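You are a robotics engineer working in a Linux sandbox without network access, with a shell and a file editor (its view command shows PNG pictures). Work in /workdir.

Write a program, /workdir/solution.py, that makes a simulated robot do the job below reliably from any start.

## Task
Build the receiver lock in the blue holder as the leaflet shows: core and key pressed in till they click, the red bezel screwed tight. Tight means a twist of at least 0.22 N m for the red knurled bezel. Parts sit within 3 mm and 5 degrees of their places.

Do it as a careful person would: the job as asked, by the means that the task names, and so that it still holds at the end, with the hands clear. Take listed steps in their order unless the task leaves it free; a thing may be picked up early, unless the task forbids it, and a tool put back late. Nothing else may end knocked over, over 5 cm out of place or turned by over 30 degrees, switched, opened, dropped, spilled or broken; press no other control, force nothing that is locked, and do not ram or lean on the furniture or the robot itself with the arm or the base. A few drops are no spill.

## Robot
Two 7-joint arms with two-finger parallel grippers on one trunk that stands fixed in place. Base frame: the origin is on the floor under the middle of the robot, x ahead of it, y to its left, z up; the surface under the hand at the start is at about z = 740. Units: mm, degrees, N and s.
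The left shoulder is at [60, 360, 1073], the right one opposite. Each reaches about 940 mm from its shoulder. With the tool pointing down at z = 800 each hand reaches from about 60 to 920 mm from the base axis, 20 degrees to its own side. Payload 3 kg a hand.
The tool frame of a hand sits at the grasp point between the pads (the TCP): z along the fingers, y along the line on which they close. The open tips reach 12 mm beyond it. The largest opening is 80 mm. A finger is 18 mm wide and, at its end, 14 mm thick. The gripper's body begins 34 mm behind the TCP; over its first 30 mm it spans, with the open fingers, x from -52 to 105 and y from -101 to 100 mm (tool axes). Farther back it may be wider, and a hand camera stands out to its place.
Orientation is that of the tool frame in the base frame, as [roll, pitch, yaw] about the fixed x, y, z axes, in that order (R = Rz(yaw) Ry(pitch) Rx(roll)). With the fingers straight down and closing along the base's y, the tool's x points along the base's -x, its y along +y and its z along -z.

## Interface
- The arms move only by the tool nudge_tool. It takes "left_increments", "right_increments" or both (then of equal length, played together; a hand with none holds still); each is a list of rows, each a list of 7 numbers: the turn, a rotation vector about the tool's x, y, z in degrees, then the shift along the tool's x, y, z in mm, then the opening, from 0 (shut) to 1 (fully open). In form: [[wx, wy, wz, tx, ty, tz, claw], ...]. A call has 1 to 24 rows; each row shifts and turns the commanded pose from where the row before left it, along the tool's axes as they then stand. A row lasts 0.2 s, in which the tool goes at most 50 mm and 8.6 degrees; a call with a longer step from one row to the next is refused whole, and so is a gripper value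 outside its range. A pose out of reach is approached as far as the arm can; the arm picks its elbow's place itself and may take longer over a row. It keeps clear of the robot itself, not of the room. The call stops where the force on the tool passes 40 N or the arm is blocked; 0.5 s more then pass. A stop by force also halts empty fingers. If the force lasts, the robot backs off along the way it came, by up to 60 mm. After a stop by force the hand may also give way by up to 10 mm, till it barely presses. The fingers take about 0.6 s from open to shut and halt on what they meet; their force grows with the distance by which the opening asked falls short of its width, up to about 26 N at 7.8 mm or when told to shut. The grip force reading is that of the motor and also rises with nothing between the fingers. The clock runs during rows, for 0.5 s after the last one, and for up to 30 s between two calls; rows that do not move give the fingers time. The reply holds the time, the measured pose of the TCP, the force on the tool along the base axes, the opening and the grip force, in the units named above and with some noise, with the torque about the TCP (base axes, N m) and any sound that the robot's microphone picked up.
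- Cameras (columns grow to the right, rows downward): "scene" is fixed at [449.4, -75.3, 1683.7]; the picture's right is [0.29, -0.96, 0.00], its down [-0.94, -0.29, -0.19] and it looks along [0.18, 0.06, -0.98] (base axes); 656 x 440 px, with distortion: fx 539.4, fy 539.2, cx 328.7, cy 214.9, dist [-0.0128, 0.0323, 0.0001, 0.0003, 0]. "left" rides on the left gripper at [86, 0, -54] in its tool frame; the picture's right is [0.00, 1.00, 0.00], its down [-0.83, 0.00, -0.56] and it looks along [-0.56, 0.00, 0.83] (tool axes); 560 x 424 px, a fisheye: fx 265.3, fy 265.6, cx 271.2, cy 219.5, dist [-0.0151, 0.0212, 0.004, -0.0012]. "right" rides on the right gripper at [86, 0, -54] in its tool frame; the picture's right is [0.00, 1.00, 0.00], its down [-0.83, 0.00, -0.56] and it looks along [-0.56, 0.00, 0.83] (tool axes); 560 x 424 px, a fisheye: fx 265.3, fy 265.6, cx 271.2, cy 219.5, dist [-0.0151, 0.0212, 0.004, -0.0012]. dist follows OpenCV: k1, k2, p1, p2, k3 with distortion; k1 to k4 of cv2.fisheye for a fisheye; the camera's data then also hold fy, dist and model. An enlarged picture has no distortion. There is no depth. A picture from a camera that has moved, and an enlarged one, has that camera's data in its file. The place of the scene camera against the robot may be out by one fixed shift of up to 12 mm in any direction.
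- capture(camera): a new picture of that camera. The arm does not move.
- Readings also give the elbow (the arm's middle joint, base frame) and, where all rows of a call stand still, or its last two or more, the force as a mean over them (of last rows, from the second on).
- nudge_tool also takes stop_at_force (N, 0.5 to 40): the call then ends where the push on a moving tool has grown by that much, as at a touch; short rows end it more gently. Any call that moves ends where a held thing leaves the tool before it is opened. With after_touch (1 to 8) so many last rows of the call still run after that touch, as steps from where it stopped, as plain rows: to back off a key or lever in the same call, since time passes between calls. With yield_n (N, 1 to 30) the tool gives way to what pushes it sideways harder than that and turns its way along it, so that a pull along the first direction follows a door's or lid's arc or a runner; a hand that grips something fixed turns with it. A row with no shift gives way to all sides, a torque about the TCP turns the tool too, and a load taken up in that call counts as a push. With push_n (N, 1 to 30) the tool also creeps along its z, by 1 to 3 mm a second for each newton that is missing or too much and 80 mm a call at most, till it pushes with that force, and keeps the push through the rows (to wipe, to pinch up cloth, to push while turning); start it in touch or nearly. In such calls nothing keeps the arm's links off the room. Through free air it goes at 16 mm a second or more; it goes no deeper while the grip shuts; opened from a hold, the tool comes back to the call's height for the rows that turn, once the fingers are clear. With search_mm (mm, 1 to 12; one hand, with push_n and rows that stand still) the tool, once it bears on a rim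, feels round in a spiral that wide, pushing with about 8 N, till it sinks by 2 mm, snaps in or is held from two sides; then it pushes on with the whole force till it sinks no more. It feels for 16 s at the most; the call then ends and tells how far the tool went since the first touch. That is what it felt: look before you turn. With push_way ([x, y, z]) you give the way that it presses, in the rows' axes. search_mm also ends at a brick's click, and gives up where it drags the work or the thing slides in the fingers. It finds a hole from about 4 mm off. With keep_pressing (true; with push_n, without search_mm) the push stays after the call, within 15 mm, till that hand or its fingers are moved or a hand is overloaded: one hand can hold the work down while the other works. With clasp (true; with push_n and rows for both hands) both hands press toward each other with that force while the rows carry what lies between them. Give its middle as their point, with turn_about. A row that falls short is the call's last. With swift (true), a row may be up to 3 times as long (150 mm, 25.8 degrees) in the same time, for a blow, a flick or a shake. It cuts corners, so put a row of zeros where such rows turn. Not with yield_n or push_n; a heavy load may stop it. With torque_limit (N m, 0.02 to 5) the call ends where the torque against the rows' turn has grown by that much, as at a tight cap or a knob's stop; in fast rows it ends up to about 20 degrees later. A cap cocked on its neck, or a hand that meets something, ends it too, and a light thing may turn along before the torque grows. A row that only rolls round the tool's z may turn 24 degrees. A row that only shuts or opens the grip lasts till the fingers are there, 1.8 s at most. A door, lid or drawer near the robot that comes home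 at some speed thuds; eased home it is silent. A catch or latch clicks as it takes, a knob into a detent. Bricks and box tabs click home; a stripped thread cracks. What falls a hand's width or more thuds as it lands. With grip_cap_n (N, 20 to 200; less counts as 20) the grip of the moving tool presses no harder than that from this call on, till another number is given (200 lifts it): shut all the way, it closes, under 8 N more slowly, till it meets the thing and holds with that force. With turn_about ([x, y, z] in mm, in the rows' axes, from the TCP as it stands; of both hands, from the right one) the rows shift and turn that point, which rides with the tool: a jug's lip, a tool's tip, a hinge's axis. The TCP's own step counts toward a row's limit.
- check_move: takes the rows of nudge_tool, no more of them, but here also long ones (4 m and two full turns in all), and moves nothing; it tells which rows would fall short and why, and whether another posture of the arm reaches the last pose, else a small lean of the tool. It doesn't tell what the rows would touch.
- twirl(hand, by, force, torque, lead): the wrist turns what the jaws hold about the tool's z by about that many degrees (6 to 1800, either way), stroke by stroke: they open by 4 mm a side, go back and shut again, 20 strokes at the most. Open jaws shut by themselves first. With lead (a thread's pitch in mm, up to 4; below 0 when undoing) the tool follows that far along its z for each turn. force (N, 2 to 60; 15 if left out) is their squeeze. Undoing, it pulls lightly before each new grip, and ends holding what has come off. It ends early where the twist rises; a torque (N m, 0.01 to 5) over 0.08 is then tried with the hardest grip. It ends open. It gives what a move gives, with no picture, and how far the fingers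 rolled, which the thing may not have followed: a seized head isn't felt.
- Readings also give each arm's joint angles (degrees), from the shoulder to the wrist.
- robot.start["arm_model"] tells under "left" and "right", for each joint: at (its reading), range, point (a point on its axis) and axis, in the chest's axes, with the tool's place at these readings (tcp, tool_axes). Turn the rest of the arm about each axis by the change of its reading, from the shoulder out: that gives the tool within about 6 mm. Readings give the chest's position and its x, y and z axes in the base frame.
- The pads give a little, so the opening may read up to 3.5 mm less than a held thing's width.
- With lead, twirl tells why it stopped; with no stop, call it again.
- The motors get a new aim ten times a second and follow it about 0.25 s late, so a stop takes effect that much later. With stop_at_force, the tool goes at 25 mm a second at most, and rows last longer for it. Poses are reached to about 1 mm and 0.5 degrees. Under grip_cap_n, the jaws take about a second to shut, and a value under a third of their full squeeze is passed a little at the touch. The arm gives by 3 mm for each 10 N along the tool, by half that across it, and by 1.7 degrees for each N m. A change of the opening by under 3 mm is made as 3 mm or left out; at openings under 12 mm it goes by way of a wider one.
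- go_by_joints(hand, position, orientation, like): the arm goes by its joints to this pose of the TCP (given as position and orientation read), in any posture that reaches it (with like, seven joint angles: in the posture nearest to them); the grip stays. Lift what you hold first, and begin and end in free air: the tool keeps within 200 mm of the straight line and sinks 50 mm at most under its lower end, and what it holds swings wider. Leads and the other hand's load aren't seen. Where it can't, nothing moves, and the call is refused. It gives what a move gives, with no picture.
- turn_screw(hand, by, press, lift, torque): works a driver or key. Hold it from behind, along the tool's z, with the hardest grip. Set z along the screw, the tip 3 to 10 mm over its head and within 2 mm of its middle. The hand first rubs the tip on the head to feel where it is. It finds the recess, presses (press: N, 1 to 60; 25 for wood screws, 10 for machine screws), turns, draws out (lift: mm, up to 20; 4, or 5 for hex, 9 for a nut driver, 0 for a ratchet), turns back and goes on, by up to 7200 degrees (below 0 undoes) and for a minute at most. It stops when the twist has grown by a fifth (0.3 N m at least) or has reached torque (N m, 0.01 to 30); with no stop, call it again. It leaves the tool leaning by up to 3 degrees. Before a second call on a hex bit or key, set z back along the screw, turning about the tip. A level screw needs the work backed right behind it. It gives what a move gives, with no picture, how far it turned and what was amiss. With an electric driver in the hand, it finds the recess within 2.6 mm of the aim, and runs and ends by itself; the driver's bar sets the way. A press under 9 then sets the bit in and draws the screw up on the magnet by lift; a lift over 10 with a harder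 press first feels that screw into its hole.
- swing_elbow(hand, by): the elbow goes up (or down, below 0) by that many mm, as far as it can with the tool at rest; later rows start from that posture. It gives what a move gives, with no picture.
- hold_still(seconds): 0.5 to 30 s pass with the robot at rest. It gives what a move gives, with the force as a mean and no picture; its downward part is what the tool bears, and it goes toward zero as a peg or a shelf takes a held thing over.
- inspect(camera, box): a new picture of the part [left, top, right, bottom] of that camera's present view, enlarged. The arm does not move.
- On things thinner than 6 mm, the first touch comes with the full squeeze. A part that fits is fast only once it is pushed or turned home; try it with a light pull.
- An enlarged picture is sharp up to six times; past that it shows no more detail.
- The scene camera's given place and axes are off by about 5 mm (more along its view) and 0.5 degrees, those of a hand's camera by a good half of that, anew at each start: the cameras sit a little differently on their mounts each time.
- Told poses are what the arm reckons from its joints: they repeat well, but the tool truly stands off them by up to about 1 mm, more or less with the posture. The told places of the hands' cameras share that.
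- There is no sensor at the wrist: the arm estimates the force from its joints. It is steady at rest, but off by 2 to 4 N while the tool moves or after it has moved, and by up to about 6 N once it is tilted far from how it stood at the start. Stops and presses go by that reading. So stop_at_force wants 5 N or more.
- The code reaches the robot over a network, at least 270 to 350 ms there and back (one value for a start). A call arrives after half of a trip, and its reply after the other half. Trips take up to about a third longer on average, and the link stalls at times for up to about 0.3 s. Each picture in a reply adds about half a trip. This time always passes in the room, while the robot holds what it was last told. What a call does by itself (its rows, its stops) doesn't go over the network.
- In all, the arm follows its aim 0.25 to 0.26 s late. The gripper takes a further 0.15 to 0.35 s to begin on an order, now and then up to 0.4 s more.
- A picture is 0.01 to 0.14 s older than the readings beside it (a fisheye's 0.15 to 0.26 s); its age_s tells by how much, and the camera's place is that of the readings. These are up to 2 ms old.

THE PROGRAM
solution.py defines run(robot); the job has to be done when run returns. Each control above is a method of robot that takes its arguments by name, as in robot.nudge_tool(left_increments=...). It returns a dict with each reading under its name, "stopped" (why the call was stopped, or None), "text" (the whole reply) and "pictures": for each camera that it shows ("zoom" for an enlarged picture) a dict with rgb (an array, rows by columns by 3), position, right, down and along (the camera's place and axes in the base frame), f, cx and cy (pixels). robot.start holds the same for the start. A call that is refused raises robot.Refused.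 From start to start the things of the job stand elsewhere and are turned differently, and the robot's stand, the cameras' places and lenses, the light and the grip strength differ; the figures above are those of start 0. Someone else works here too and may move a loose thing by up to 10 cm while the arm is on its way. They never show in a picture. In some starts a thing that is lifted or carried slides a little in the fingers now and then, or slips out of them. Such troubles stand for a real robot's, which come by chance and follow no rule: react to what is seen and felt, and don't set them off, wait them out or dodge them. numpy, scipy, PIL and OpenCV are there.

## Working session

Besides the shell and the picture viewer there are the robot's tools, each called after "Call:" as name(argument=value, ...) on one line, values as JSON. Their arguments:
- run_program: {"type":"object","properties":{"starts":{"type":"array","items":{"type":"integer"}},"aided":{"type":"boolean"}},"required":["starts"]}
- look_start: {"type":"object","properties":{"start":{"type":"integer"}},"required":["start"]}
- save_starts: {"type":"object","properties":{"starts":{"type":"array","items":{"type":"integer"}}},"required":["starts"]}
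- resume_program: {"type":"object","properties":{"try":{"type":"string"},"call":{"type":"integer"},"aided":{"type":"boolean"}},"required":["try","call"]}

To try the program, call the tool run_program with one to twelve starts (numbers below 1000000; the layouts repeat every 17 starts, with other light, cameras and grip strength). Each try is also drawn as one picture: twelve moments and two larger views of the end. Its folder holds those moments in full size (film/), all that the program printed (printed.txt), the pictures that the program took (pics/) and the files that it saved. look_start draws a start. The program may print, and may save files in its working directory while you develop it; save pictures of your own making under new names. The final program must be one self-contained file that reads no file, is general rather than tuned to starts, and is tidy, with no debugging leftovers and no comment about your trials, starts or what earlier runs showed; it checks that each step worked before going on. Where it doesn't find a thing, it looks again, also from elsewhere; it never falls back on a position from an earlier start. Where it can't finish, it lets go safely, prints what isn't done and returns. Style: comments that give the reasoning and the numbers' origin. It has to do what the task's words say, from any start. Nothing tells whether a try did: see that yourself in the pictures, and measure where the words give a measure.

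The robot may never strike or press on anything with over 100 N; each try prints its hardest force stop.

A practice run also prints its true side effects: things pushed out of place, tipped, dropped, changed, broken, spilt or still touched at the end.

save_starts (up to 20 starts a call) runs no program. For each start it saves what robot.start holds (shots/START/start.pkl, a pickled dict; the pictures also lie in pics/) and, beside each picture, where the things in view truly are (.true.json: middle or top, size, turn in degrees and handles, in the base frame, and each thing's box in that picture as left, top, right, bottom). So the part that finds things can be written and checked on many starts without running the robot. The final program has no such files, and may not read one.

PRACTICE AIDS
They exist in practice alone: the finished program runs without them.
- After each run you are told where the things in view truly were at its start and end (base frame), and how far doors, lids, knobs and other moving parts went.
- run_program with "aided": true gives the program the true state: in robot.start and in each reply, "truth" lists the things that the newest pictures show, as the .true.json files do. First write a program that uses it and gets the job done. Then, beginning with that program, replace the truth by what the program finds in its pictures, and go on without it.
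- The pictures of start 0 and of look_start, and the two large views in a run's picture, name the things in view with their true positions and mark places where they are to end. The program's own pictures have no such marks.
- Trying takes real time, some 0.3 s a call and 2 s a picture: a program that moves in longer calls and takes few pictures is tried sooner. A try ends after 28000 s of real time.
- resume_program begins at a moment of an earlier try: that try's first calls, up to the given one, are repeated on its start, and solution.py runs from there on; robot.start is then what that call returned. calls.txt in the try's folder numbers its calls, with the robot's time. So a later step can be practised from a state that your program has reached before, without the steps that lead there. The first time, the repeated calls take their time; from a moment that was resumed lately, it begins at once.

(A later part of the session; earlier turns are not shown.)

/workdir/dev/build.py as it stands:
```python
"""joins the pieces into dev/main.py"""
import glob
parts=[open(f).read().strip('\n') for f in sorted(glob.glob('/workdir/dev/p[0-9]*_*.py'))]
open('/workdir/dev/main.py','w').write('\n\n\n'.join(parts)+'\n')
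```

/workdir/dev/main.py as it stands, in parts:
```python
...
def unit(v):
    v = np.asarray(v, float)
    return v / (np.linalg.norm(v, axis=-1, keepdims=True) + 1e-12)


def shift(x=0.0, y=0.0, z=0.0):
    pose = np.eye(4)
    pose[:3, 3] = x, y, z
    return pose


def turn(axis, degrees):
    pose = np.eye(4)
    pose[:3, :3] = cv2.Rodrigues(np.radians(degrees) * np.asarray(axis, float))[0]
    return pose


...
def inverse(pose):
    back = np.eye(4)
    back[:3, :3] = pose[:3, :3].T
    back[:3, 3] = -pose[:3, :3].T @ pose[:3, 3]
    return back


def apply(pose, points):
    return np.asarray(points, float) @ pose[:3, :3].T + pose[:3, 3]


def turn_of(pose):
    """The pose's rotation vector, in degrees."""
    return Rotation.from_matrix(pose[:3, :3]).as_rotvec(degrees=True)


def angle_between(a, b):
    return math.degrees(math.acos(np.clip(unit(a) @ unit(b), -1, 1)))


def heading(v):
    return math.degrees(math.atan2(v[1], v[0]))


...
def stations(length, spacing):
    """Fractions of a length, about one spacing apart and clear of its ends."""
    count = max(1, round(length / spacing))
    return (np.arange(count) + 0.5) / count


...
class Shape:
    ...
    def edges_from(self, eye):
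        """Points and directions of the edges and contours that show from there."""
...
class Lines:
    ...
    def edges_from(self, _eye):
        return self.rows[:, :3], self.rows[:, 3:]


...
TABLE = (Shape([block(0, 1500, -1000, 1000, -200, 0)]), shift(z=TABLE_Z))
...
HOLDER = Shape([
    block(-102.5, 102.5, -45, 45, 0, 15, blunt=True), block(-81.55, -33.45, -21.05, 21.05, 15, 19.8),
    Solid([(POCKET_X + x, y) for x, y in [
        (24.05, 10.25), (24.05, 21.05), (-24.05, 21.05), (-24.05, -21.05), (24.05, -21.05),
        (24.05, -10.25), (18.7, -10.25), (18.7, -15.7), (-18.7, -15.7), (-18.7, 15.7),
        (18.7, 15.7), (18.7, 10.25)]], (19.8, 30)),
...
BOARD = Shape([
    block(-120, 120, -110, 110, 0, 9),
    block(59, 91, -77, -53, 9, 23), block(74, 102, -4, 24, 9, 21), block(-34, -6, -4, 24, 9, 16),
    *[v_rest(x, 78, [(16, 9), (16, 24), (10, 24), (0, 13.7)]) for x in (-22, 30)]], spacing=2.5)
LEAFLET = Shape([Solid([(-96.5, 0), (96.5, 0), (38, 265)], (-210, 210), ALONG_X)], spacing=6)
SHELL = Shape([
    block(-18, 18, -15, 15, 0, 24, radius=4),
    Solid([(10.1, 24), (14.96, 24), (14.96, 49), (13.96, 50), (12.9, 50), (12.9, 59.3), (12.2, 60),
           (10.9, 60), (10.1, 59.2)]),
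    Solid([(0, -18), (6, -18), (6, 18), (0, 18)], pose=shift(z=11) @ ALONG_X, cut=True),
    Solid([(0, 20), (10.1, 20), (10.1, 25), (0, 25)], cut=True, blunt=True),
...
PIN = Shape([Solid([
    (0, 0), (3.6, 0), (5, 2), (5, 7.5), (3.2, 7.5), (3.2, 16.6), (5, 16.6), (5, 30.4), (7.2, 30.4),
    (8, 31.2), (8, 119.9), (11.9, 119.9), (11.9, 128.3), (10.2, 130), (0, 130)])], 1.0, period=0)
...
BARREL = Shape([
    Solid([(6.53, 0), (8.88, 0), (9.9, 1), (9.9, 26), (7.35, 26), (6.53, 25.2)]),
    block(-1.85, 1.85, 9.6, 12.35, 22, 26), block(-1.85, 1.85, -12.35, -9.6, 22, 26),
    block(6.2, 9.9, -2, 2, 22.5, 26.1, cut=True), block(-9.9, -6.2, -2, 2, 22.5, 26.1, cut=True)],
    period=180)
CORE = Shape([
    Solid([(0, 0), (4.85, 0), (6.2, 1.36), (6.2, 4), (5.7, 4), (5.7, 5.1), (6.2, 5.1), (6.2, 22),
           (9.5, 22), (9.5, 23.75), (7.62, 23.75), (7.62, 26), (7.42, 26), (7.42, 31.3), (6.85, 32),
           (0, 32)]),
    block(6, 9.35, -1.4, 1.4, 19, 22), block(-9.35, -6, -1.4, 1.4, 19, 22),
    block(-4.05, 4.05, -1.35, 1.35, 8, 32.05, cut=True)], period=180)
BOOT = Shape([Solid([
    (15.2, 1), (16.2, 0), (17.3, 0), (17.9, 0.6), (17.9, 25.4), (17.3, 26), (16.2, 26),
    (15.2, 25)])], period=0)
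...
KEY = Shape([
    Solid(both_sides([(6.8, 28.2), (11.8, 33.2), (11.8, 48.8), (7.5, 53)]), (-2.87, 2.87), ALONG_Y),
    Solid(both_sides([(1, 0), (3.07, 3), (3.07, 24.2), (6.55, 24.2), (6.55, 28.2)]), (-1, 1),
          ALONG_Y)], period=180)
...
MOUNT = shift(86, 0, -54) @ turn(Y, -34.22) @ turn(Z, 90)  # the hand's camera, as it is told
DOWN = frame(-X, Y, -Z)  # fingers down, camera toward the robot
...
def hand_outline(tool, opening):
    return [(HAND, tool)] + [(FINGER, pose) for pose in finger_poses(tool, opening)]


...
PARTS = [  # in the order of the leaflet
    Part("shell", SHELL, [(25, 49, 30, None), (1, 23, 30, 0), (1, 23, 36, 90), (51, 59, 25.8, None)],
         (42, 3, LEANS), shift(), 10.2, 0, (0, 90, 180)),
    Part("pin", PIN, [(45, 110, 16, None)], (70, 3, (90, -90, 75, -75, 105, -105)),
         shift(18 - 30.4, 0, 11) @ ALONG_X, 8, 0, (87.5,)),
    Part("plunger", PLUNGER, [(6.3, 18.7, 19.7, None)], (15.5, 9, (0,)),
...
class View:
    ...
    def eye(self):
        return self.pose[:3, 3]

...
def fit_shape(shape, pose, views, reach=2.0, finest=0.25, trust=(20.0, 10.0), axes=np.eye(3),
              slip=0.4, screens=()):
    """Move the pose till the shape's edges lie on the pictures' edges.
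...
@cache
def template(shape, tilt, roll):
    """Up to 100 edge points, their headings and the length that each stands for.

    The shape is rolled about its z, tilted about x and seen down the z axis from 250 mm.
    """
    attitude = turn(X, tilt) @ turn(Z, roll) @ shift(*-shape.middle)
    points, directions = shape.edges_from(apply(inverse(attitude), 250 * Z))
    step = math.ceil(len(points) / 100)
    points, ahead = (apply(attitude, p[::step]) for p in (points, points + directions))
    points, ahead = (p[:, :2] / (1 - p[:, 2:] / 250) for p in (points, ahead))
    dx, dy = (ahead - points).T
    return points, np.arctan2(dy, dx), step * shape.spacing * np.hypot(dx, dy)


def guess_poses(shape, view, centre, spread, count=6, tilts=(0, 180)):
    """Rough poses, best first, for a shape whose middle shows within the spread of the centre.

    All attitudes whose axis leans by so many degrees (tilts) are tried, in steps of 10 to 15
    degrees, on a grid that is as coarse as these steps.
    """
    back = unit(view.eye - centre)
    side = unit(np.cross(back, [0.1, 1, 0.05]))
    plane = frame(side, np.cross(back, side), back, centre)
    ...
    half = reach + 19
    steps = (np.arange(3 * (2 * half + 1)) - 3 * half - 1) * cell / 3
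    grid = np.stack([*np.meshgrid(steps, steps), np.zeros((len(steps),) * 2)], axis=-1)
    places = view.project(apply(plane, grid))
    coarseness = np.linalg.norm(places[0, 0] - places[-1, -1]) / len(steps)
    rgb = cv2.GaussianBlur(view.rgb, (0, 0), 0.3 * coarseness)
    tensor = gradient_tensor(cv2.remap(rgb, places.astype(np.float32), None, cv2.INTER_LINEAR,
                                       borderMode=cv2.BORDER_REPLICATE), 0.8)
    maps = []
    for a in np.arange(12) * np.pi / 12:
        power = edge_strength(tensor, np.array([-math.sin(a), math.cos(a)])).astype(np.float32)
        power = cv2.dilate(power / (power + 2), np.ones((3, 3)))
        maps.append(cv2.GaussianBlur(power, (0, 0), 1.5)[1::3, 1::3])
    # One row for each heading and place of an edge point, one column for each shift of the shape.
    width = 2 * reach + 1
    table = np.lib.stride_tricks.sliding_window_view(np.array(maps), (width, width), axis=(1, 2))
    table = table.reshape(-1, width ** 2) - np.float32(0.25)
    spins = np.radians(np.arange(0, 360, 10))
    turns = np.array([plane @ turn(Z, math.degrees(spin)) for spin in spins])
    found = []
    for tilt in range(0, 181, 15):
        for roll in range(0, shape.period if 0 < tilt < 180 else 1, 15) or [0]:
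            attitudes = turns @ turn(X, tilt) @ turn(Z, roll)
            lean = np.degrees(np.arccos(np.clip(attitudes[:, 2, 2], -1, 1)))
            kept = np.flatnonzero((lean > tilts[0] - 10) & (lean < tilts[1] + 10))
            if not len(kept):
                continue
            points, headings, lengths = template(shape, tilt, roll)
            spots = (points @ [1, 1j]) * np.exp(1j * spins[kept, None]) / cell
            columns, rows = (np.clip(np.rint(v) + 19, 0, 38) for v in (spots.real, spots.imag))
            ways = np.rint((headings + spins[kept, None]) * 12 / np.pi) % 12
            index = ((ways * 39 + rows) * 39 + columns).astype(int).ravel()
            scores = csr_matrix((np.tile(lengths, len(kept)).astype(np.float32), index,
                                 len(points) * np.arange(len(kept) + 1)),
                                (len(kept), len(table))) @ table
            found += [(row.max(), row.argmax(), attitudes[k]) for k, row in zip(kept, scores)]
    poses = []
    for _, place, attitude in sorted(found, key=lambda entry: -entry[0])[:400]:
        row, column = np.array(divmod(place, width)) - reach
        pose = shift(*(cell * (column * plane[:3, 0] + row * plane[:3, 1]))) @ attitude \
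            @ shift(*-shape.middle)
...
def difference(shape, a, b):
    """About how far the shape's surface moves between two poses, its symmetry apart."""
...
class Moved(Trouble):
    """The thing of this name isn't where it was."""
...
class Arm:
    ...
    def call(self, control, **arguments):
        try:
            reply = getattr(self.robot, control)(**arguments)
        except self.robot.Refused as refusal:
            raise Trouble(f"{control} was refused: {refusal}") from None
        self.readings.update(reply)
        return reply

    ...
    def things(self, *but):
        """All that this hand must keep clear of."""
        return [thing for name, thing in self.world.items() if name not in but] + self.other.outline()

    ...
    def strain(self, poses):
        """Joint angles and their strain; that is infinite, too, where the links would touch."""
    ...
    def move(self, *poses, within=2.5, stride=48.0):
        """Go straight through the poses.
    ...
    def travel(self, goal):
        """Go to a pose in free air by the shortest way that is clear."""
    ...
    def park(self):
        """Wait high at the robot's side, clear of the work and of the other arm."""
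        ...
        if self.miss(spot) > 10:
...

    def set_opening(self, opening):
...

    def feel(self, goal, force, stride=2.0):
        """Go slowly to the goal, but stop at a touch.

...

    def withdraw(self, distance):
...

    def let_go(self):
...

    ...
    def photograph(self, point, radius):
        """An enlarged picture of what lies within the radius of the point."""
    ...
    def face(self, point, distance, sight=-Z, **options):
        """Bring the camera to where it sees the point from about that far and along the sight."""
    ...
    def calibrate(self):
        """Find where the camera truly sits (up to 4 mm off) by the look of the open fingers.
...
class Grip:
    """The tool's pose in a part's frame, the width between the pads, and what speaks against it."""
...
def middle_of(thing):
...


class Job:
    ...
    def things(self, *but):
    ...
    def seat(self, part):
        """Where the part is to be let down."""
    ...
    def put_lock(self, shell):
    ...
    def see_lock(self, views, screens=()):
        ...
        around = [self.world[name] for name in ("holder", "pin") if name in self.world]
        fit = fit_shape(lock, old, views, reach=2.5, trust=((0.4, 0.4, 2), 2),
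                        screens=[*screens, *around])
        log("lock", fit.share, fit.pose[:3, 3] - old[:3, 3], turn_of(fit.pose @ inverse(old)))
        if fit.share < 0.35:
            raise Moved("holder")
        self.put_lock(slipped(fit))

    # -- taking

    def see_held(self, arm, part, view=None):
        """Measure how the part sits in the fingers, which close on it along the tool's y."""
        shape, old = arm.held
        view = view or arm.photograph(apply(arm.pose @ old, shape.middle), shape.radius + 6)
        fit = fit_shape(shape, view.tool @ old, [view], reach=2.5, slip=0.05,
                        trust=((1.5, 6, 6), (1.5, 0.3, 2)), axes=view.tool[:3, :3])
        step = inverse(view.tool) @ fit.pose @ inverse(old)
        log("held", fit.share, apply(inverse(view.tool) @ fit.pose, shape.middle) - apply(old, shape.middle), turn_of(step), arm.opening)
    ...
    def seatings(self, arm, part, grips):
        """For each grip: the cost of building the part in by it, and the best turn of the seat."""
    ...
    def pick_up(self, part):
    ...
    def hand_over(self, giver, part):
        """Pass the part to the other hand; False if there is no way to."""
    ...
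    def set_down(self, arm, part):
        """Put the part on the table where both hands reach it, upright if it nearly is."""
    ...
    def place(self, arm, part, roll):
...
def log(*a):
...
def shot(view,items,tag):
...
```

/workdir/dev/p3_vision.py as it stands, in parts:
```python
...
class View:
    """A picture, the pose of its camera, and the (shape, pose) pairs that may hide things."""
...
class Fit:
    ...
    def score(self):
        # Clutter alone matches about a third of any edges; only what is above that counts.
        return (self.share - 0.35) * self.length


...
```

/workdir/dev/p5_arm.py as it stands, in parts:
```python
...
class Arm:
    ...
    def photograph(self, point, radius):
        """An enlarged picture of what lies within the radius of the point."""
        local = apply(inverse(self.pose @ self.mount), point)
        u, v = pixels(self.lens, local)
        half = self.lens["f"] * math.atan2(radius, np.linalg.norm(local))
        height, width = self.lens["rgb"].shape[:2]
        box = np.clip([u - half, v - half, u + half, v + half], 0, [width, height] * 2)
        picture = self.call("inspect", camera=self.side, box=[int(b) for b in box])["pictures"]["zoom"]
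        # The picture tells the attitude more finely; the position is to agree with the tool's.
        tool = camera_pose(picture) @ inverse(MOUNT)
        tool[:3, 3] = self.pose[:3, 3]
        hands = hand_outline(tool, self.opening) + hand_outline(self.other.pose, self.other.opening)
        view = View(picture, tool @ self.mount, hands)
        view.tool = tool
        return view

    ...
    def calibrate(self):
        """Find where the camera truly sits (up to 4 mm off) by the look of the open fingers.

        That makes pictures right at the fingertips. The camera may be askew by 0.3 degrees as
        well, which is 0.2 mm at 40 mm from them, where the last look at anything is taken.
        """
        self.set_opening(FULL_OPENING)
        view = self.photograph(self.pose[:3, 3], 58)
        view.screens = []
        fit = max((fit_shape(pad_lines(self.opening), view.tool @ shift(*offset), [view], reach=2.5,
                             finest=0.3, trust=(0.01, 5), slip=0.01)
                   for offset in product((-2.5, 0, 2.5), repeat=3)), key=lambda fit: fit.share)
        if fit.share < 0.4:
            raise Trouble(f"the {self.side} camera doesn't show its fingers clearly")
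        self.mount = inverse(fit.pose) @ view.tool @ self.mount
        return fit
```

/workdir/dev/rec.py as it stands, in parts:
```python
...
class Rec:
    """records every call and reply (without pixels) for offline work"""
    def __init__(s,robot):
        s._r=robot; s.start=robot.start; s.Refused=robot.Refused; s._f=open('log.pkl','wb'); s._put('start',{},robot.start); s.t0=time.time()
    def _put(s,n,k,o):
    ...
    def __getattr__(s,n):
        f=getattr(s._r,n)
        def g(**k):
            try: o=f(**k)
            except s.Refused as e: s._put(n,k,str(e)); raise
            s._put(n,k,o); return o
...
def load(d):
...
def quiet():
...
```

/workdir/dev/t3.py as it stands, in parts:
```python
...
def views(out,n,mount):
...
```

```bash
cd /workdir && python3 - <<'EOF'
s=open('dev/p3_vision.py').read()
a=s.index('@cache\ndef template'); b=s.index('def guess_poses')
s=s[:a]+'''@cache
def template(shape, tilt, roll):
    """Edge points, their headings and the length that each stands for, on the search's grid.

    The shape is rolled about its z, tilted about x and seen down the z axis from 250 mm.
    Edges that lie side by side within a cell of the grid count once.
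    """
    attitude = turn(X, tilt) @ turn(Z, roll) @ shift(*-shape.middle)
    points, directions = shape.edges_from(apply(inverse(attitude), 250 * Z))
    points, ahead = (apply(attitude, p) for p in (points, points + directions))
    points, ahead = (p[:, :2] / (1 - p[:, 2:] / 250) for p in (points, ahead))
    ways = ahead - points
    lengths, ways, size = shape.spacing * np.linalg.norm(ways, axis=1), unit(ways), shape.radius / 16
    near = np.exp(-0.5 * ((points[:, None] - points) ** 2).sum(axis=2) / size ** 2)
    crowding = (near * (ways @ ways.T) ** 4) @ lengths / (2.5 * size)
    lengths = np.cumsum(lengths / np.maximum(crowding, 1))
    kept = np.searchsorted(lengths, lengths[-1] * stations(120, 1))
    return points[kept], np.arctan2(ways[kept, 1], ways[kept, 0]), lengths[-1] / 120


'''+s[b:]
s=s.replace('''            points, headings, lengths = template(shape, tilt, roll)''','''            points, headings, length = template(shape, tilt, roll)''')
s=s.replace('''            scores = csr_matrix((np.tile(lengths, len(kept)).astype(np.float32), index,''','''            scores = csr_matrix((np.full(len(index), length ** GP[3], np.float32), index,''')
s=s.replace('''        power = cv2.dilate(power / (power + 2), np.ones((3, 3)))
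''','''        # Shading on round metal is broad; only what stands out from its surroundings is an edge.
        power = cv2.dilate(power / (power + GP[0] + GP[1] * busy), np.ones((3, 3)))
''').replace('''    maps = []
''','''    maps, busy = [], cv2.medianBlur(tensor[..., 0] + tensor[..., 2], 5)
    if GP[4]: busy = cv2.blur(cv2.erode(tensor[..., 0] + tensor[..., 2], np.ones((GP[4], GP[4]))), (3, 3))
''').replace("np.float32(0.25)","np.float32(GP[2])")
s+="\nGP=[2,1,.25,1,0]\n"
open('dev/p3_vision.py','w').write(s)
EOF
python3 dev/build.py; cat > dev/t10.py <<'EOF'
from t3 import *
import main
res=pickle.load(open('tmp/poses2.pkl','rb')); D={s:pickle.load(open(f'runs/009_start{s}/data.pkl','rb')) for s in (5,8)}
res[8,'barrel']=res[8,'barrel']@turn(Z,90)
V={(s,p.name):views(D[s][1],p.name,np.load(f'tmp/mount{s}b.npy')) for s in D for p in PARTS}
def axd(sh,a,b):
    st=inverse(a)@b; l=angle_between(st[:3,2],Z)
    if sh is BOOT: l=min(l,180-l)
    return np.linalg.norm(apply(st,sh.middle)-sh.middle)/sh.radius<.3 and l<22 and (sh not in (SHELL,KEY) or difference(sh,a,b)<.6*sh.radius)
for gp in eval(sys.argv[1]):
    main.GP[:]=gp; out=[];tot=0; t=time.time()
    for p in PARTS:
        r=''
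        for s in D:
            for v in V[s,p.name]:
                G=guess_poses(p.shape,v,apply(res[s,p.name],p.shape.middle)+[2,-1.4,0],6,8)
                k=next((i for i,g in enumerate(G) if axd(p.shape,g,res[s,p.name])),9); r+=str(k); tot+=min(k,6)
        out.append(r)
    print(gp,tot,*out,round(time.time()-t))
EOF
python3 dev/t10.py "[[2,0,.25,1,0],[2,1,.25,1,0],[1,1,.25,1,0],[1,4,.25,1,5],[1,8,.25,1,3],[1,4,.25,.5,5],[.5,4,.3,1,5],[.5,8,.2,.5,5]]"
```

```text
[2, 0, 0.25, 1, 0] 4 10000000 00101001 00000000 00000000 00000000 00000000 00000000 00000000 13
[2, 1, 0.25, 1, 0] 3 10000000 00001001 00000000 00000000 00000000 00000000 00000000 00000000 2
[1, 1, 0.25, 1, 0] 2 10000000 00000001 00000000 00000000 00000000 00000000 00000000 00000000 2
[1, 4, 0.25, 1, 5] 3 10000000 00100001 00000000 00000000 00000000 00000000 00000000 00000000 2
[1, 8, 0.25, 1, 3] 3 00000000 10000000 00000110 00000000 00000000 00000000 00000000 00000000 2
[1, 4, 0.25, 0.5, 5] 3 00000000 00000001 00000110 00000000 00000000 00000000 00000000 00000000 2
[0.5, 4, 0.3, 1, 5] 2 10000000 00000001 00000000 00000000 00000000 00000000 00000000 00000000 2
[0.5, 8, 0.2, 0.5, 5] 3 00000000 00100001 00000100 00000000 00000000 00000000 00000000 00000000 2
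```

```bash
cd /workdir && python3 - <<'EOF'
s=open('dev/p3_vision.py').read()
s=s.replace("length ** GP[3]","length").replace("power + GP[0] + GP[1] * busy","power + 1 + busy").replace("np.float32(GP[2])","np.float32(0.25)").replace("\nGP=[2,1,.25,1,0]\n","")
s=s.replace("    if GP[4]: busy = cv2.blur(cv2.erode(tensor[..., 0] + tensor[..., 2], np.ones((GP[4], GP[4]))), (3, 3))\n","")
s+='''

def best_fit(shape, poses, views, reach=3.0, **options):
    """The best of the fits that start from these poses."""
    fit = max((fit_shape(shape, pose, views, reach, **options) for pose in poses),
              key=lambda fit: fit.score)
    if shape in (BARREL, CORE):  # their lugs are too small to draw the fit round from afar
        fit = max((fit_shape(shape, fit.pose @ turn(Z, roll), views, 1.2, **options)
                   for roll in range(0, 180, 15)), key=lambda fit: fit.score)
    return fit
'''
open('dev/p3_vision.py','w').write(s)
s=open('dev/p7_job.py').read()
s=s.replace('''    # -- taking
''','''    def examine(self, part):
        """Find a loose part's pose from close by, from above and aslant."""
        shape, pose = self.world[part.name]
        middle = apply(pose, shape.middle)
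        arm = self.arms[int(middle[1] > 0)]
        arm.other.park()
        views = []
        for sight in (-Z, unit([0.6, 0, -0.8])):
            arm.face(middle, 150 + shape.radius, sight)
            views.append(arm.photograph(middle, shape.radius + 15))
        poses = [pose] + [guess for view in views for guess in guess_poses(shape, view, middle, 10, 3)]
        fit = best_fit(shape, poses, views, screens=self.things("table", part.name))
        log("examined", part.name, fit.share, apply(fit.pose, shape.middle), fit.pose[:3, 2])
        for view in views: shot(view, [(shape, fit.pose)], "examine")
        if fit.share < 0.35:
            raise Moved(part.name)
        self.world[part.name] = (shape, fit.pose)
        self.examined.add(part.name)

    # -- taking
''')
open('dev/p7_job.py','w').write(s)
EOF
python3 dev/build.py; cat > dev/exp.py <<'EOF'
from main import *
from rec import Rec,quiet
import pickle,traceback
P={p.name:p for p in PARTS}
class Exp(Job):
    def seed(s,truth):
        T={t['name'].split()[-1]:t for t in truth}; w=s.world
        for n,sh in (('holder',HOLDER),('board',BOARD)): w[n]=(sh,shift(*T[n]['centre'][:2],740)@turn(Z,T[n]['yaw']))
        B=T['board']['centre']; l=T.get('leaflet',dict(centre=[B[0]+244,B[1]-200],yaw=-90))
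        w['leaflet']=(LEAFLET,shift(*l['centre'][:2],740)@turn(Z,l['yaw']))
        for p in PARTS:
            t=T[p.name]; w[p.name]=(p.shape,shift(*t['centre'])@turn(Z,t['yaw'])@turn(X,t['tilt'])@shift(*-p.shape.middle))
    def save(s,n):
        pickle.dump(({k:v[1] for k,v in s.world.items()},s.built,[(a.mount,a.claw,a.held and a.held[1]) for a in s.arms]),open(n+'.pkl','wb')); log('SAVED',n,'calls',s.arms[0].robot.n)
    def restore(s,f,name=None):
        w,s.built,A=pickle.load(open(f,'rb')); S={'holder':HOLDER,'board':BOARD,'leaflet':LEAFLET,'table':TABLE[0],**{p.name:p.shape for p in PARTS}}
        s.world.update({k:(S[k],v) for k,v in w.items()})
        for a,(m,c,h) in zip(s.arms,A): a.mount,a.claw,a.held=m,c,(None if h is None else (S[name],h))
    def get(s,part):
        for k in range(8):
            arm=next((a for a in s.arms if a.held),None)
            try:
                if not arm:
                    if part.name not in s.examined: s.examine(part)
                    s.pick_up(part); continue
                g=Grip(inverse(arm.held[1]),arm.opening); cost,roll=s.seatings(arm,part,[g]); lean=angle_between(-g.pose[:3,2],Z)
                log('seating',cost[0],lean)
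                if cost[0]<np.inf and min(abs(lean-l) for l in part.hold[2])<9: return arm,roll[0]
                if not s.hand_over(arm,part): s.set_down(arm,part); s.examined.add(part.name)
            except Moved as e:
                log('MOVED',e); s.examined.discard(part.name)
                t=[t for t in s.arms[0].call('capture',camera='scene')['truth'] if t['name'].endswith(part.name)][0]
                sh,po=s.world[part.name]; s.world[part.name]=(sh,shift(*(t['centre']-apply(po,sh.middle)))@po)
    def review(s,arm,part):
        s.world[part.name]=(part.shape,s.seat(part) if part.name!='pin' else s.world['shell'][1]@part.seat)
        m=middle_of(s.world[part.name]); v=arm.photograph(m,part.shape.radius+20)
        if s.built: s.see_lock([v],[s.world[part.name]])
        base=s.world[part.name][1] if part.name in('shell','pin') else s.seat(part)
        F=[fit_shape(part.shape,shift(z=z)@base,[v],reach=1.5,trust=((1,1,8),(.6,.6,3)),screens=s.things('table',part.name)) for z in (0,2,4,7,10,14,20,26)]
        f=max(F,key=lambda f:f.score); log('review',[(round(f.share,2),int(f.length)) for f in F],(inverse(base)@f.pose)[:3,3],turn_of(inverse(base)@f.pose))
        shot(v,[(part.shape,f.pose)],'review'); return f
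    def after(s,arm,part,tool):
        n=part.name
        if n in('shell','pin'):
            r=arm.feel(shift(z=-2)@tool,6,stride=.5); log('down',arm.pose[:3,3]-tool[:3,3],arm.force,r['stopped'])
        if n in('core','key'):
            r=arm.feel(shift(z=-8)@tool,30,stride=.6); log('press',arm.pose[:3,3]-tool[:3,3],arm.force,r['text'])
        if n=='bezel':
            r=arm.feel(shift(z=0)@tool,6,stride=.6); log('on thread',arm.pose[:3,3]-tool[:3,3],arm.force,r['stopped']); s.save('thread')
            for k in range(3):
                r=arm.call('twirl',hand=arm.side,by=900,force=20,torque=.3,lead=2); log('twirl',arm.pose[:3,3]-tool[:3,3],arm.force,r['text'])
                if r['stopped']: break
        pose=arm.pose@arm.held[1]
        arm.let_go()
        if n=='pin':
            H=s.world['holder'][1]; arm.set_opening(0); s.world['pin']=(PIN,pose)
            end=apply(inverse(H),apply(pose,130*Z))[0]
            T=[H@shift(end+8.6+4,0,34)@turn(Z,y)@DOWN for y in (0,180)]; j,st=arm.strain(T); t=T[np.argmin(st+np.abs(j-arm.joints).max(1)/200)]
            arm.travel(shift(z=30)@t); arm.move(t); d=-H[:3,0]
            r=arm.feel(shift(*d*33)@t,8); log('push1',(arm.pose[:3,3]-t[:3,3])@d,arm.force,r['stopped'])
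            r=arm.feel(shift(*d*41)@t,7,stride=.5); log('push2',(arm.pose[:3,3]-t[:3,3])@d,arm.force,r['stopped'])
            arm.move(shift(*-d*4)@arm.pose); arm.withdraw(60); arm.set_opening(60)
        f=s.review(arm,part)
        if n=='shell': s.world[n]=(SHELL,f.pose); s.built[n]=np.eye(4)
        else:
            rel=inverse(s.world['shell'][1])@f.pose
            s.built[n]=part.seat@turn(Z,heading(rel[:3,0]) if part.shape.period else 0); s.put_lock(s.world['shell'][1])
        s.save(n)
def go(robot,names,state=None):
    quiet(); robot=Rec(robot); j=Exp(robot)
    try:
        if state: j.restore(state)
        else:
            j.seed(robot.start['truth'])
            for a in j.arms: f=a.calibrate(); log('cal',f.share,(inverse(MOUNT)@a.mount)[:3,3])
        for n in names:
            log('=====',n); arm,roll=j.get(P[n]); j.place(arm,P[n],roll)
        for a in j.arms: a.park()
    except Exception: print(traceback.format_exc())
EOF
python3 - <<'EOF'
s=open('/workdir/dev/rec.py').read()
s=s.replace("s._r=robot;","s._r=robot; s.n=0;").replace("        def g(**k):\n","        def g(**k):\n            s.n+=1\n")
open('/workdir/dev/rec.py','w').write(s)
EOF
cat > solution.py <<'EOF'
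import sys; sys.path.insert(0,'/workdir/dev')
from exp import *
def run(robot): go(robot,[p.name for p in PARTS])
EOF
```

```text
(no output)
```

Call:
run_program(starts=[0,8], aided=true)

```text
start 0: the program ran to its end; ended at 61 s after 45 calls; force stops 0; side effects: none; picture: runs/010_start0/film.png
truly, at the start (base frame, mm): blue lock holder middle [632.0, -125.0, 756.0], turned -170.0 degrees; chrome lock shell middle [692.0, 272.0, 779.0], turned -14.0 degrees; long steel pin middle [725.0, 163.0, 765.0], turned -5.0 degrees; dark plunger middle [779.0, 163.0, 750.0], turned -93.0 degrees; brass barrel middle [635.0, 104.0, 762.0], turned -9.0 degrees; rubber boot middle [603.0, 270.0, 762.0], turned -8.0 degrees; black faced core middle [609.0, 67.0, 758.0], turned -22.0 degrees; red knurled bezel middle [582.0, 164.0, 756.0], turned -95.0 degrees; orange key middle [577.0, 94.0, 775.0], turned -95.0 degrees; receiver parts board middle [647.0, 163.0, 752.0], turned -95.0 degrees
truly, at the end (base frame, mm): blue lock holder middle [632.0, -125.0, 756.0], turned -170.0 degrees; chrome lock shell middle [692.0, 272.0, 779.0], turned -14.0 degrees; long steel pin middle [725.0, 163.0, 765.0], turned -5.0 degrees; dark plunger middle [779.0, 163.0, 750.0], turned -93.0 degrees; brass barrel middle [635.0, 104.0, 762.0], turned -9.0 degrees; rubber boot middle [603.0, 270.0, 762.0], turned -8.0 degrees; black faced core middle [609.0, 67.0, 758.0], turned -22.0 degrees; red knurled bezel middle [582.0, 164.0, 756.0], turned -95.0 degrees; orange key middle [577.0, 94.0, 775.0], turned -95.0 degrees; receiver parts board middle [647.0, 163.0, 752.0], turned -95.0 degrees; green t-shirt middle [613.0, -647.0, 781.0], its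 own corners (two of the hem, then the upper outer ends) [[744.0, -648.0, 743.0], [597.0, -671.0, 742.0], [710.0, -542.0, 741.0], [698.0, -713.0, 741.0]], the middle of its top edge [483.0, -621.0, 748.0], 13% lying open; receiver lock leaflet middle [910.0, -45.0, 873.0], turned -90.0 degrees

start 8: the program ran to its end; ended at 65 s after 45 calls; force stops 0; side effects: none; picture: runs/010_start8/film.png
truly, at the start (base frame, mm): blue lock holder middle [606.0, -201.0, 756.0], turned -73.0 degrees; chrome lock shell middle [744.0, 163.0, 779.0], turned -21.0 degrees; long steel pin middle [743.0, 62.0, 765.0], turned 1.0 degrees; dark plunger middle [767.0, -106.0, 750.0], turned -125.0 degrees; brass barrel middle [608.0, 208.0, 750.0], turned -1.0 degrees; rubber boot middle [668.0, 144.0, 762.0], turned -117.0 degrees; black faced core middle [699.0, -58.0, 757.0], turned -95.0 degrees; red knurled bezel middle [604.0, 62.0, 756.0], turned -14.0 degrees; orange key middle [601.0, -20.0, 775.0], turned -90.0 degrees; receiver parts board middle [665.0, 55.0, 752.0], turned -90.0 degrees; receiver lock leaflet middle [919.0, -183.0, 873.0], turned -90.0 degrees
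truly, at the end (base frame, mm): blue lock holder middle [606.0, -201.0, 756.0], turned -73.0 degrees; chrome lock shell middle [744.0, 163.0, 779.0], turned -21.0 degrees; long steel pin middle [743.0, 62.0, 765.0], turned 1.0 degrees; dark plunger middle [767.0, -106.0, 750.0], turned -125.0 degrees; brass barrel middle [608.0, 208.0, 750.0], turned -1.0 degrees; rubber boot middle [668.0, 144.0, 762.0], turned -117.0 degrees; black faced core middle [699.0, -58.0, 757.0], turned -95.0 degrees; red knurled bezel middle [604.0, 62.0, 756.0], turned -14.0 degrees; orange key middle [601.0, -20.0, 775.0], turned -90.0 degrees; receiver parts board middle [665.0, 55.0, 752.0], turned -90.0 degrees; green t-shirt middle [613.0, -747.0, 781.0], its own corners (two of the hem, then the upper outer ends) [[744.0, -748.0, 743.0], [597.0, -771.0, 742.0], [710.0, -642.0, 741.0], [698.0, -813.0, 741.0]], the middle of its top edge [483.0, -721.0, 748.0], 13% lying open; receiver lock leaflet middle [919.0, -183.0, 873.0], turned -90.0 degrees
```

```bash
cd /workdir && cut -c1-250 runs/010_start0/out.txt; cut -c1-250 runs/010_start8/out.txt | head -20
```

```text
[   2] cal 0.75 [-1.84  0.3  -3.24]
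[   4] cal 0.68 [ 1.27  3.39 -2.77]
[   4] ===== shell
[  17] examined shell 0.0 [692. 272. 779.] [0. 0. 1.]
    s001_examine
    s002_examine
[  17] MOVED shell
[  26] examined shell 0.0 [692. 272. 779.] [0. 0. 1.]
    s003_examine
    s004_examine
[  26] MOVED shell
[  31] examined shell 0.0 [692. 272. 779.] [0. 0. 1.]
    s005_examine
    s006_examine
[  31] MOVED shell
[  36] examined shell 0.0 [692. 272. 779.] [0. 0. 1.]
    s007_examine
    s008_examine
[  36] MOVED shell
[  41] examined shell 0.0 [692. 272. 779.] [0. 0. 1.]
    s009_examine
    s010_examine
[  41] MOVED shell
[  46] examined shell 0.0 [692. 272. 779.] [0. 0. 1.]
    s011_examine
    s012_examine
[  47] MOVED shell
[  52] examined shell 0.0 [692. 272. 779.] [0. 0. 1.]
    s013_examine
    s014_examine
[  52] MOVED shell
[  57] examined shell 0.0 [692. 272. 779.] [0. 0. 1.]
    s015_examine
    s016_examine
[  57] MOVED shell
Traceback (most recent call last):
  File "/workdir/dev/exp.py", line 77, in go
    log('=====',n); arm,roll=j.get(P[n]); j.place(arm,P[n],roll)
                    ^^^^^^^^
TypeError: cannot unpack non-iterable NoneType object

[   2] cal 0.75 [-1.43 -0.28 -4.76]
[   4] cal 0.79 [-0.21  1.61  3.69]
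[   4] ===== shell
[  18] examined shell 0.0 [744. 163. 779.] [0. 0. 1.]
    s001_examine
    s002_examine
[  18] MOVED shell
[  27] examined shell 0.0 [744. 163. 779.] [0. 0. 1.]
    s003_examine
    s004_examine
[  27] MOVED shell
[  33] examined shell 0.0 [744. 163. 779.] [0. 0. 1.]
    s005_examine
    s006_examine
[  33] MOVED shell
[  38] examined shell 0.0 [744. 163. 779.] [0. 0. 1.]
    s007_examine
    s008_examine
[  38] MOVED shell
[  44] examined shell 0.0 [744. 163. 779.] [0. 0. 1.]
```

```bash
cd /workdir && python3 - <<'EOF'
s=open('dev/p5_arm.py').read()
s=s.replace('''        hands = hand_outline(tool, self.opening) + hand_outline(self.other.pose, self.other.opening)
        view = View(picture, tool @ self.mount, hands)
''','''        view = View(picture, tool @ self.mount, hand_outline(tool, self.opening)[1:]
                    + hand_outline(self.other.pose, self.other.opening))
''').replace("product((-2.5, 0, 2.5), repeat=3)","product((-3.5, 0, 3.5), repeat=3)").replace("[view], reach=2.5,\n","[view], reach=3,\n").replace("(up to 4 mm off)","(up to 6 mm off)")
open('dev/p5_arm.py','w').write(s)
s=open('dev/p3_vision.py').read()
s=s.replace("        return (self.share - 0.35) * self.length","        return (self.share - 0.35) * self.length if self.length else -np.inf")
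open('dev/p3_vision.py','w').write(s)
EOF
python3 dev/build.py
```

```text
(no output)
```

Call:
run_program(starts=[0], aided=true)

```text
start 0: the program ran to its end; ended at 451 s after 241 calls; force stops 0; side effects: shell boot is still touched; picture: runs/011_start0/film.png
truly, at the start (base frame, mm): blue lock holder middle [632.0, -125.0, 756.0], turned -170.0 degrees; chrome lock shell middle [692.0, 272.0, 779.0], turned -14.0 degrees; long steel pin middle [725.0, 163.0, 765.0], turned -5.0 degrees; dark plunger middle [779.0, 163.0, 750.0], turned -93.0 degrees; brass barrel middle [635.0, 104.0, 762.0], turned -9.0 degrees; rubber boot middle [603.0, 270.0, 762.0], turned -8.0 degrees; black faced core middle [609.0, 67.0, 758.0], turned -22.0 degrees; red knurled bezel middle [582.0, 164.0, 756.0], turned -95.0 degrees; orange key middle [577.0, 94.0, 775.0], turned -95.0 degrees; receiver parts board middle [647.0, 163.0, 752.0], turned -95.0 degrees
truly, at the end (base frame, mm): blue lock holder middle [632.0, -125.0, 756.0], turned -170.0 degrees; chrome lock shell middle [689.0, -116.0, 790.0], turned 10.0 degrees; long steel pin middle [637.0, -124.0, 771.0], turned -82.0 degrees; dark plunger middle [689.0, -116.0, 784.0], turned 149.0 degrees; brass barrel middle [689.0, -116.0, 807.0], turned -171.0 degrees; rubber boot middle [602.0, 271.0, 782.0], turned -12.0 degrees; black faced core middle [689.0, -116.0, 814.0], turned -172.0 degrees; red knurled bezel middle [582.0, 164.0, 756.0], turned -95.0 degrees; orange key middle [577.0, 94.0, 775.0], turned -95.0 degrees; receiver parts board middle [647.0, 163.0, 752.0], turned -95.0 degrees; green t-shirt middle [613.0, -647.0, 781.0], its own corners (two of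 the hem, then the upper outer ends) [[744.0, -648.0, 743.0], [597.0, -671.0, 742.0], [710.0, -542.0, 741.0], [698.0, -713.0, 741.0]], the middle of its top edge [483.0, -621.0, 748.0], 13% lying open; receiver lock leaflet middle [910.0, -45.0, 873.0], turned -90.0 degrees
```

```bash
cd /workdir && cut -c1-250 $(ls -d runs/*_start0 | tail -1)/out.txt | grep -v "^    s" | head -150
```

```text
[   2] cal 0.75 [-1.84  0.29 -3.24]
[   3] cal 0.68 [ 1.27  3.39 -2.77]
[   3] ===== shell
[  17] examined shell 0.62 [691.21 271.74 780.16] [0.01 0.   1.  ]
[  18] pick shell left 0.15 40 [ 0.  0. 45.] [ 0.  0. -1.]
[  25] aim 0.59 [ 0.66  0.36 -0.28] [ 0.38 -0.22 -0.02]
[  28] aim 0.62 [ 0.05 -0.08 -0.11] [0.03 0.05 0.03]
[  32] at grip [-0.61  0.19  0.73] [-0.9 -1.1  1.1]
[  34] closed 29.5 26.0 [-1.  -1.5  1.3]
[  37] held 0.62 [-0.38 -0.04  0.4 ] [ 0.11  0.05 -0.21] 29.5
[  37] seating 0.26 0.52
[  42] held 0.58 [-0.03 -0.06  0.07] [0.1  0.17 0.44] 29.5
[  42] holder 0.69 [-0.56 -0.69 -0.2 ] [-0.07  0.   -0.52]
[  45] held 0.6 [ 0.12  0.01 -0.03] [ 0.01 -0.01 -0.08] 29.5
[  45] holder 0.76 [-0.14  0.1  -0.08] [-0.07  0.04  0.04]
[  50] lined up [ 0.02  0.14 12.08] [ 0.23 -0.07  0.01] [-1.2 -1.4 -0.8]
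[  53] lowered 0.0 [0.22 0.04 1.28] [ 0. -1.  1.] None
[  55] down [ 0.32 -0.16  0.98] [-1.  -0.5  1.9] stopped in row 7 (left hand): the force on the tool changed by as much as was asked; the commanded pose now lies on the row's line, as far along as the tool got
[  59] review [(np.float64(0.53), 630), (np.float64(0.53), 630), (np.float64(0.31), 625), (np.float64(0.17), 636), (np.float64(0.15), 629), (np.float64(0.18), 622), (np.float64(0.13), 577), (np.float64(0.12), 597)] [ 0.16 -0.28  1.23] [-0.42 -0.23  0
[  59] SAVED shell calls 34
[  59] ===== pin
[  65] examined pin 0.5 [724.42 162.58 765.23] [-0.09 -1.    0.  ]
[  66] pick pin left 1.2 26 [-1.82  5.72 68.88] [ 0.3  -0.95 -0.  ]
[  72] aim 0.59 [ 0.96 -0.25 -0.18] [ 0.21 -0.02  0.24]
[  75] aim 0.6 [-0.14 -0.02 -0.36] [ 0.01 -0.01 -0.01]
[  78] at grip [ 0.08 -0.1  -0.12] [-1.5 -1.6  1. ]
[  80] closed 15.5 26.1 [-1.1 -1.5  1. ]
[  83] held 0.55 [-0.36 -0.05 -0.96] [0.  0.4 0.1] 15.5
[  83] seating inf 90.36
[  96] pick pin left 0.28 26 [-0.14  2.99 68.99] [ 0.05 -1.   -0.04]
[ 103] aim 0.41 [ 0.18 -0.11 -2.62] [-0.36  0.35 -0.28]
[ 106] aim 0.42 [-0.01  0.17  0.34] [-0.1   0.1   0.02]
[ 110] at grip [-0.02  0.58 -0.01] [ 0.7 -1.1  0.9]
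[ 111] closed 15.1 25.7 [ 0.7 -1.1  1.1]
[ 114] held 0.42 [ 0.28 -0.11  0.38] [-0.    0.04  0.02] 15.1
[ 114] seating 0.09 87.44
[ 118] held 0.42 [ 0.21 -0.03 -0.27] [-0.   0.2  0. ] 15.1
[ 118] holder 0.6 [-0.17 -0.37  1.76] [-0.    0.01 -0.02]
[ 121] held 0.42 [-0.11  0.06 -0.03] [-0.   -0.22 -0.06] 15.1
[ 121] holder 0.55 [ 0.7   0.21 -1.39] [0.   0.06 0.05]
[ 126] lined up [ 0.44  0.21 10.23] [-0.19  0.28 -0.  ] [ 0.5 -0.5 -1.5]
[ 128] lowered 0.0 [0.24 0.01 0.83] [-0.2 -0.6  2.3] None
[ 131] down [ 0.24 -0.09  0.83] [0.2 0.8 7. ] None
[ 143] push1 32.68 [-1.4 -1.3 -0.2] None
[ 148] push2 36.39 [-1.6 -1.1  0. ] stopped in row 16 (left hand): the force on the tool changed by as much as was asked; the commanded pose now lies on the row's line, as far along as the tool got
[ 151] lock 0.4 [ 0.84  0.01 -1.58] [0.15 0.4  0.61]
[ 152] review [(np.float64(0.54), 264), (np.float64(0.54), 264), (np.float64(0.34), 262), (np.float64(0.2), 262), (np.float64(0.18), 261), (np.float64(0.16), 260), (np.float64(0.15), 258), (np.float64(0.05), 258)] [ 0.12 -1.16  0.67] [-0.36 -0.15 -0.
[ 152] SAVED pin calls 90
[ 152] ===== plunger
[ 159] examined plunger 0.71 [778.86 162.15 750.02] [ 1.   -0.05 -0.01]
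[ 160] pick plunger left 0.79 29.7 [0.24 5.86 6.02] [-0.04 -0.98  0.21]
[ 164] aim 0.71 [ 0.42  0.07 -0.18] [-0.01 -0.11  0.1 ]
[ 166] aim 0.68 [-0.08  0.32  0.33] [ 0.02  0.06 -0.05]
[ 172] at grip [ 0.38 -0.14  0.32] [ 0.4 -1.6  1.1]
[ 173] closed 18.7 25.9 [ 0.5 -1.4  1.1]
[ 176] held 0.76 [-0.12 -0.01  0.33] [-0.   -0.26 -0.03] 18.7
[ 176] seating inf 101.72
[ 176] meet [540.   0. 850.] [ 0.   -0.71 -0.71] 1.37 [-0.34  0.79 -0.5 ]
[ 183] held 0.77 [ 0.19  0.01 -0.13] [ 0.   -0.1   0.15] 18.7
[ 189] aim 0.65 [ 0.93 -0.59 -1.09] [-0.48  0.    0.32]
[ 194] aim 0.65 [-0.1  -0.15 -0.08] [-0.07 -0.08 -0.09]
[ 198] at grip [-0.21 -0.01 -0.28] [-1.5 -0.5  1.2]
[ 200] closed 18.4 26.4 [-3.   0.1  1.7]
[ 208] held 0.85 [-0.26  0.06  0.19] [-0.23 -0.22 -0.01] 18.4
[ 208] seating 0.02 0.37
[ 212] held 0.78 [-0.37  0.02  0.39] [-0.05  0.25  0.01] 18.4
[ 212] lock 0.57 [0.61 0.32 2.22] [-0.15 -1.06 -0.47]
[ 215] held 0.75 [ 0.28 -0.03 -0.26] [-0.01 -0.1   0.02] 18.4
[ 215] lock 0.63 [ 0.08 -0.09 -0.08] [-0.1  -0.13 -0.08]
[ 220] lined up [ 0.68  0.59 47.66] [ 0.18 -0.01 -0.29] [-2.2 -0.2  1.3]
[ 223] lowered 33.5 [ 0.28 -0.01 33.06] [-1.5  0.7  3. ] None
[ 227] lock 0.71 [-0.01 -0.09 -0.13] [-0.06 -0.02 -0.  ]
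[ 227] review [(np.float64(0.73), 23), (np.float64(0.71), 24), (np.float64(0.5), 26), (np.float64(0.03), 40), (np.float64(0.02), 45), (np.float64(0.04), 52), (np.float64(0.2), 72), (np.float64(0.39), 113)] [-0.03  0.08 -0.17] [ 0.06 -0.11 -0.03]
[ 227] SAVED plunger calls 136
[ 227] ===== barrel
[ 241] examined barrel 0.67 [634.19 103.11 762.36] [0. 0. 1.]
[ 241] pick barrel right 0.08 29.8 [ 0.   0.  31.2] [ 0.  0. -1.]
[ 251] aim 0.72 [-0.16  0.11 -0.23] [0.07 0.36 0.4 ]
[ 254] aim 0.73 [-0.02 -0.02  0.  ] [ 0.02 -0.02 -0.08]
[ 259] at grip [ 0.33 -0.32  0.24] [-2.1 -0.1  3.3]
[ 261] closed 19.1 25.8 [-0.9 -0.1  4.3]
[ 265] held 0.7 [-0.74  0.06  0.05] [0.03 0.04 0.83] 19.1
[ 265] seating 0.36 0.25
[ 277] held 0.58 [-0.29 -0.03  0.33] [0.08 0.29 0.37] 19.1
[ 277] lock 0.54 [ 0.02  0.04 -0.07] [0.12 0.08 0.04]
[ 280] held 0.66 [ 0.31 -0.05 -0.25] [0.21 0.02 0.09] 19.1
[ 280] lock 0.62 [-0.04  0.06 -0.06] [-0.07 -0.04 -0.07]
[ 287] lined up [ 0.09  0.12 28.19] [-0.15 -0.06 -0.05] [-2.2  0.9  1.4]
[ 292] lowered 8.5 [ 0.09 -0.08  7.39] [-1.8  0.1  1.9] None
[ 295] lock 0.72 [ 0.14 -0.73  0.29] [-0.06 -0.   -0.07]
[ 295] review [(np.float64(0.66), 196), (np.float64(0.62), 205), (np.float64(0.22), 220), (np.float64(0.18), 223), (np.float64(0.1), 227), (np.float64(0.12), 230), (np.float64(0.1), 242), (np.float64(0.11), 261)] [-0.36 -0.06 -0.63] [ 0.16  0.18 -1. 
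[ 295] SAVED barrel calls 168
[ 295] ===== core
[ 307] examined core 0.61 [608.85  66.23 758.62] [-0.91  0.37  0.18]
[ 308] pick core left 0.76 22.4 [ 5.9   0.04 12.48] [-0.98 -0.01 -0.18]
[ 318] aim 0.67 [ 0.37 -1.07 -0.17] [-0.5  -0.53  0.06]
[ 320] aim 0.64 [0.07 0.38 0.17] [ 0.   -0.28 -0.03]
[ 326] at grip [-0.71  0.15  0.36] [ 0.7 -1.1  2.8]
[ 328] closed 11.5 25.8 [ 0.4 -1.5  3.1]
[ 331] held 0.67 [-0.51 -0.07 -0.45] [1.16 1.39 1.09] 11.5
[ 331] seating inf 80.73
[ 332] meet [540.   0. 850.] [ 0.3  -0.17 -0.94] 1.37 [ 0.41  0.89 -0.2 ]
[ 339] held 0.68 [ 0.09  0.04 -0.06] [ 0.56 -0.02 -0.11] 11.5
[ 352] aim 0.65 [-0.56 -0.88 -1.01] [ 0.23  0.82 -0.  ]
[ 356] aim 0.66 [ 0.32  0.25 -0.5 ] [-1.13  0.57 -0.23]
[ 365] at grip [-0.17  0.17  0.09] [-3.5 -1.7 -0.1]
[ 367] closed 13.7 26.0 [-1.3 -1.  -0.5]
[ 376] held 0.67 [-0.37  0.01 -0.49] [ 0.29  0.13 -0.11] 13.7
[ 376] seating 0.13 0.35
[ 387] held 0.6 [-0.44 -0.08  0.5 ] [ 0.02  0.5  -0.42] 13.7
[ 387] lock 0.46 [ 0.48 -0.31 -0.28] [-0.26  0.2  -0.18]
[ 389] held 0.64 [ 0.2  -0.   -0.23] [ 0.08 -0.12  0.14] 13.7
[ 389] lock 0.51 [-0.22 -0.03 -0.03] [-0.06  0.01  0.06]
[ 392] lined up [ 0.08  0.13 23.7 ] [-0.17  0.1   0.06] [-1.2  0.8  2.3]
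[ 396] lowered 0.0 [0.48 0.63 0.7 ] [-1.8  0.3  4.6] None
[ 403] press [ 0.88  0.93 -0.9 ] [-3.2 -0.9 20.9] time_s: 406.3
left_position: [397.6, 479.4, 1049.2]
left_orientation: [180.0, 0.3, -179.7]
left_wrist_force: [-0.2, -1.5, 0.8]
left_ft_torque: [0.1, 0.1, 0.05]
left_opening: 20.5
left_grip_force: 0.0
left_joint angles: [-132.5, 63.7, 123.2, 149.5, -49.3, 82.1, 22.4]
left_elbow: [-67.0, 600.9, 1253.0]
right_position: [690.0, -115.4, 834.6]
right_orientation: [179.8, 1.0, -170.1]
right_wrist_force: [-3.2, -0.9, 20.9]
right_ft_torque: [-0.17, -0.09, 0.12]
right_opening: 13.7
right_grip_force: 25.7
right_joint angles: [156.7, -57.7, -125.0, 94.6, -55.1, 57.3, 40.8]
right_elbow: [355.0, -414.0, 1202.1]
right joints allow a turn about the tool's z of: [80.0, -250.0]
chest position: [-0.5, -0.1, 1072.9]
chest axes: [[1.0, 0.0, 0.0004], [0.0, 1.0, 0.0], [-0.0004, 0.0, 1.0]]
heard: snap
[ 409] lock 0.58 [0.23 0.37 0.18] [-0.01 -0.11  0.04]
[ 409] review [(np.float64(0.68), 226), (np.float64(0.67), 246), (np.float64(0.32), 249), (np.float64(0.21), 250), (np.float64(0.08), 252), (np.float64(0.09), 275), (np.float64(0.12), 318), (np.float64(0.1), 319)] [-0.2  -0.09 -0.18] [-0.08  0.1  -0.
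[ 409] SAVED core calls 223
[ 409] ===== boot
[ 422] examined boot 0.65 [602.37 269.73 762.36] [-0.   -0.01 -1.  ]
[ 423] pick boot left 0.19 45.8 [ 0.02  0.   11.14] [-0.01 -0.    1.  ]
[ 429] aim 0.68 [-0.27 -0.03 -0.05] [ 0.31  0.06 -0.  ]
[ 432] aim 0.68 [0.21 0.15 0.04] [-0.16  0.07 -0.01]
[ 436] at grip [-0.24 -0.01  0.27] [ 0.6 -0.9  2.2]
[ 437] closed 32.8 3.4 [-0.1 -0.6  1.7]
[ 441] held 0.04 [-1.    0.01  0.24] [ 0.12 -3.58  0.1 ] 33.1
Traceback (most recent call last):
  File "/workdir/dev/exp.py", line 77, in go
    log('=====',n); arm,roll=j.get(P[n]); j.place(arm,P[n],roll)
```

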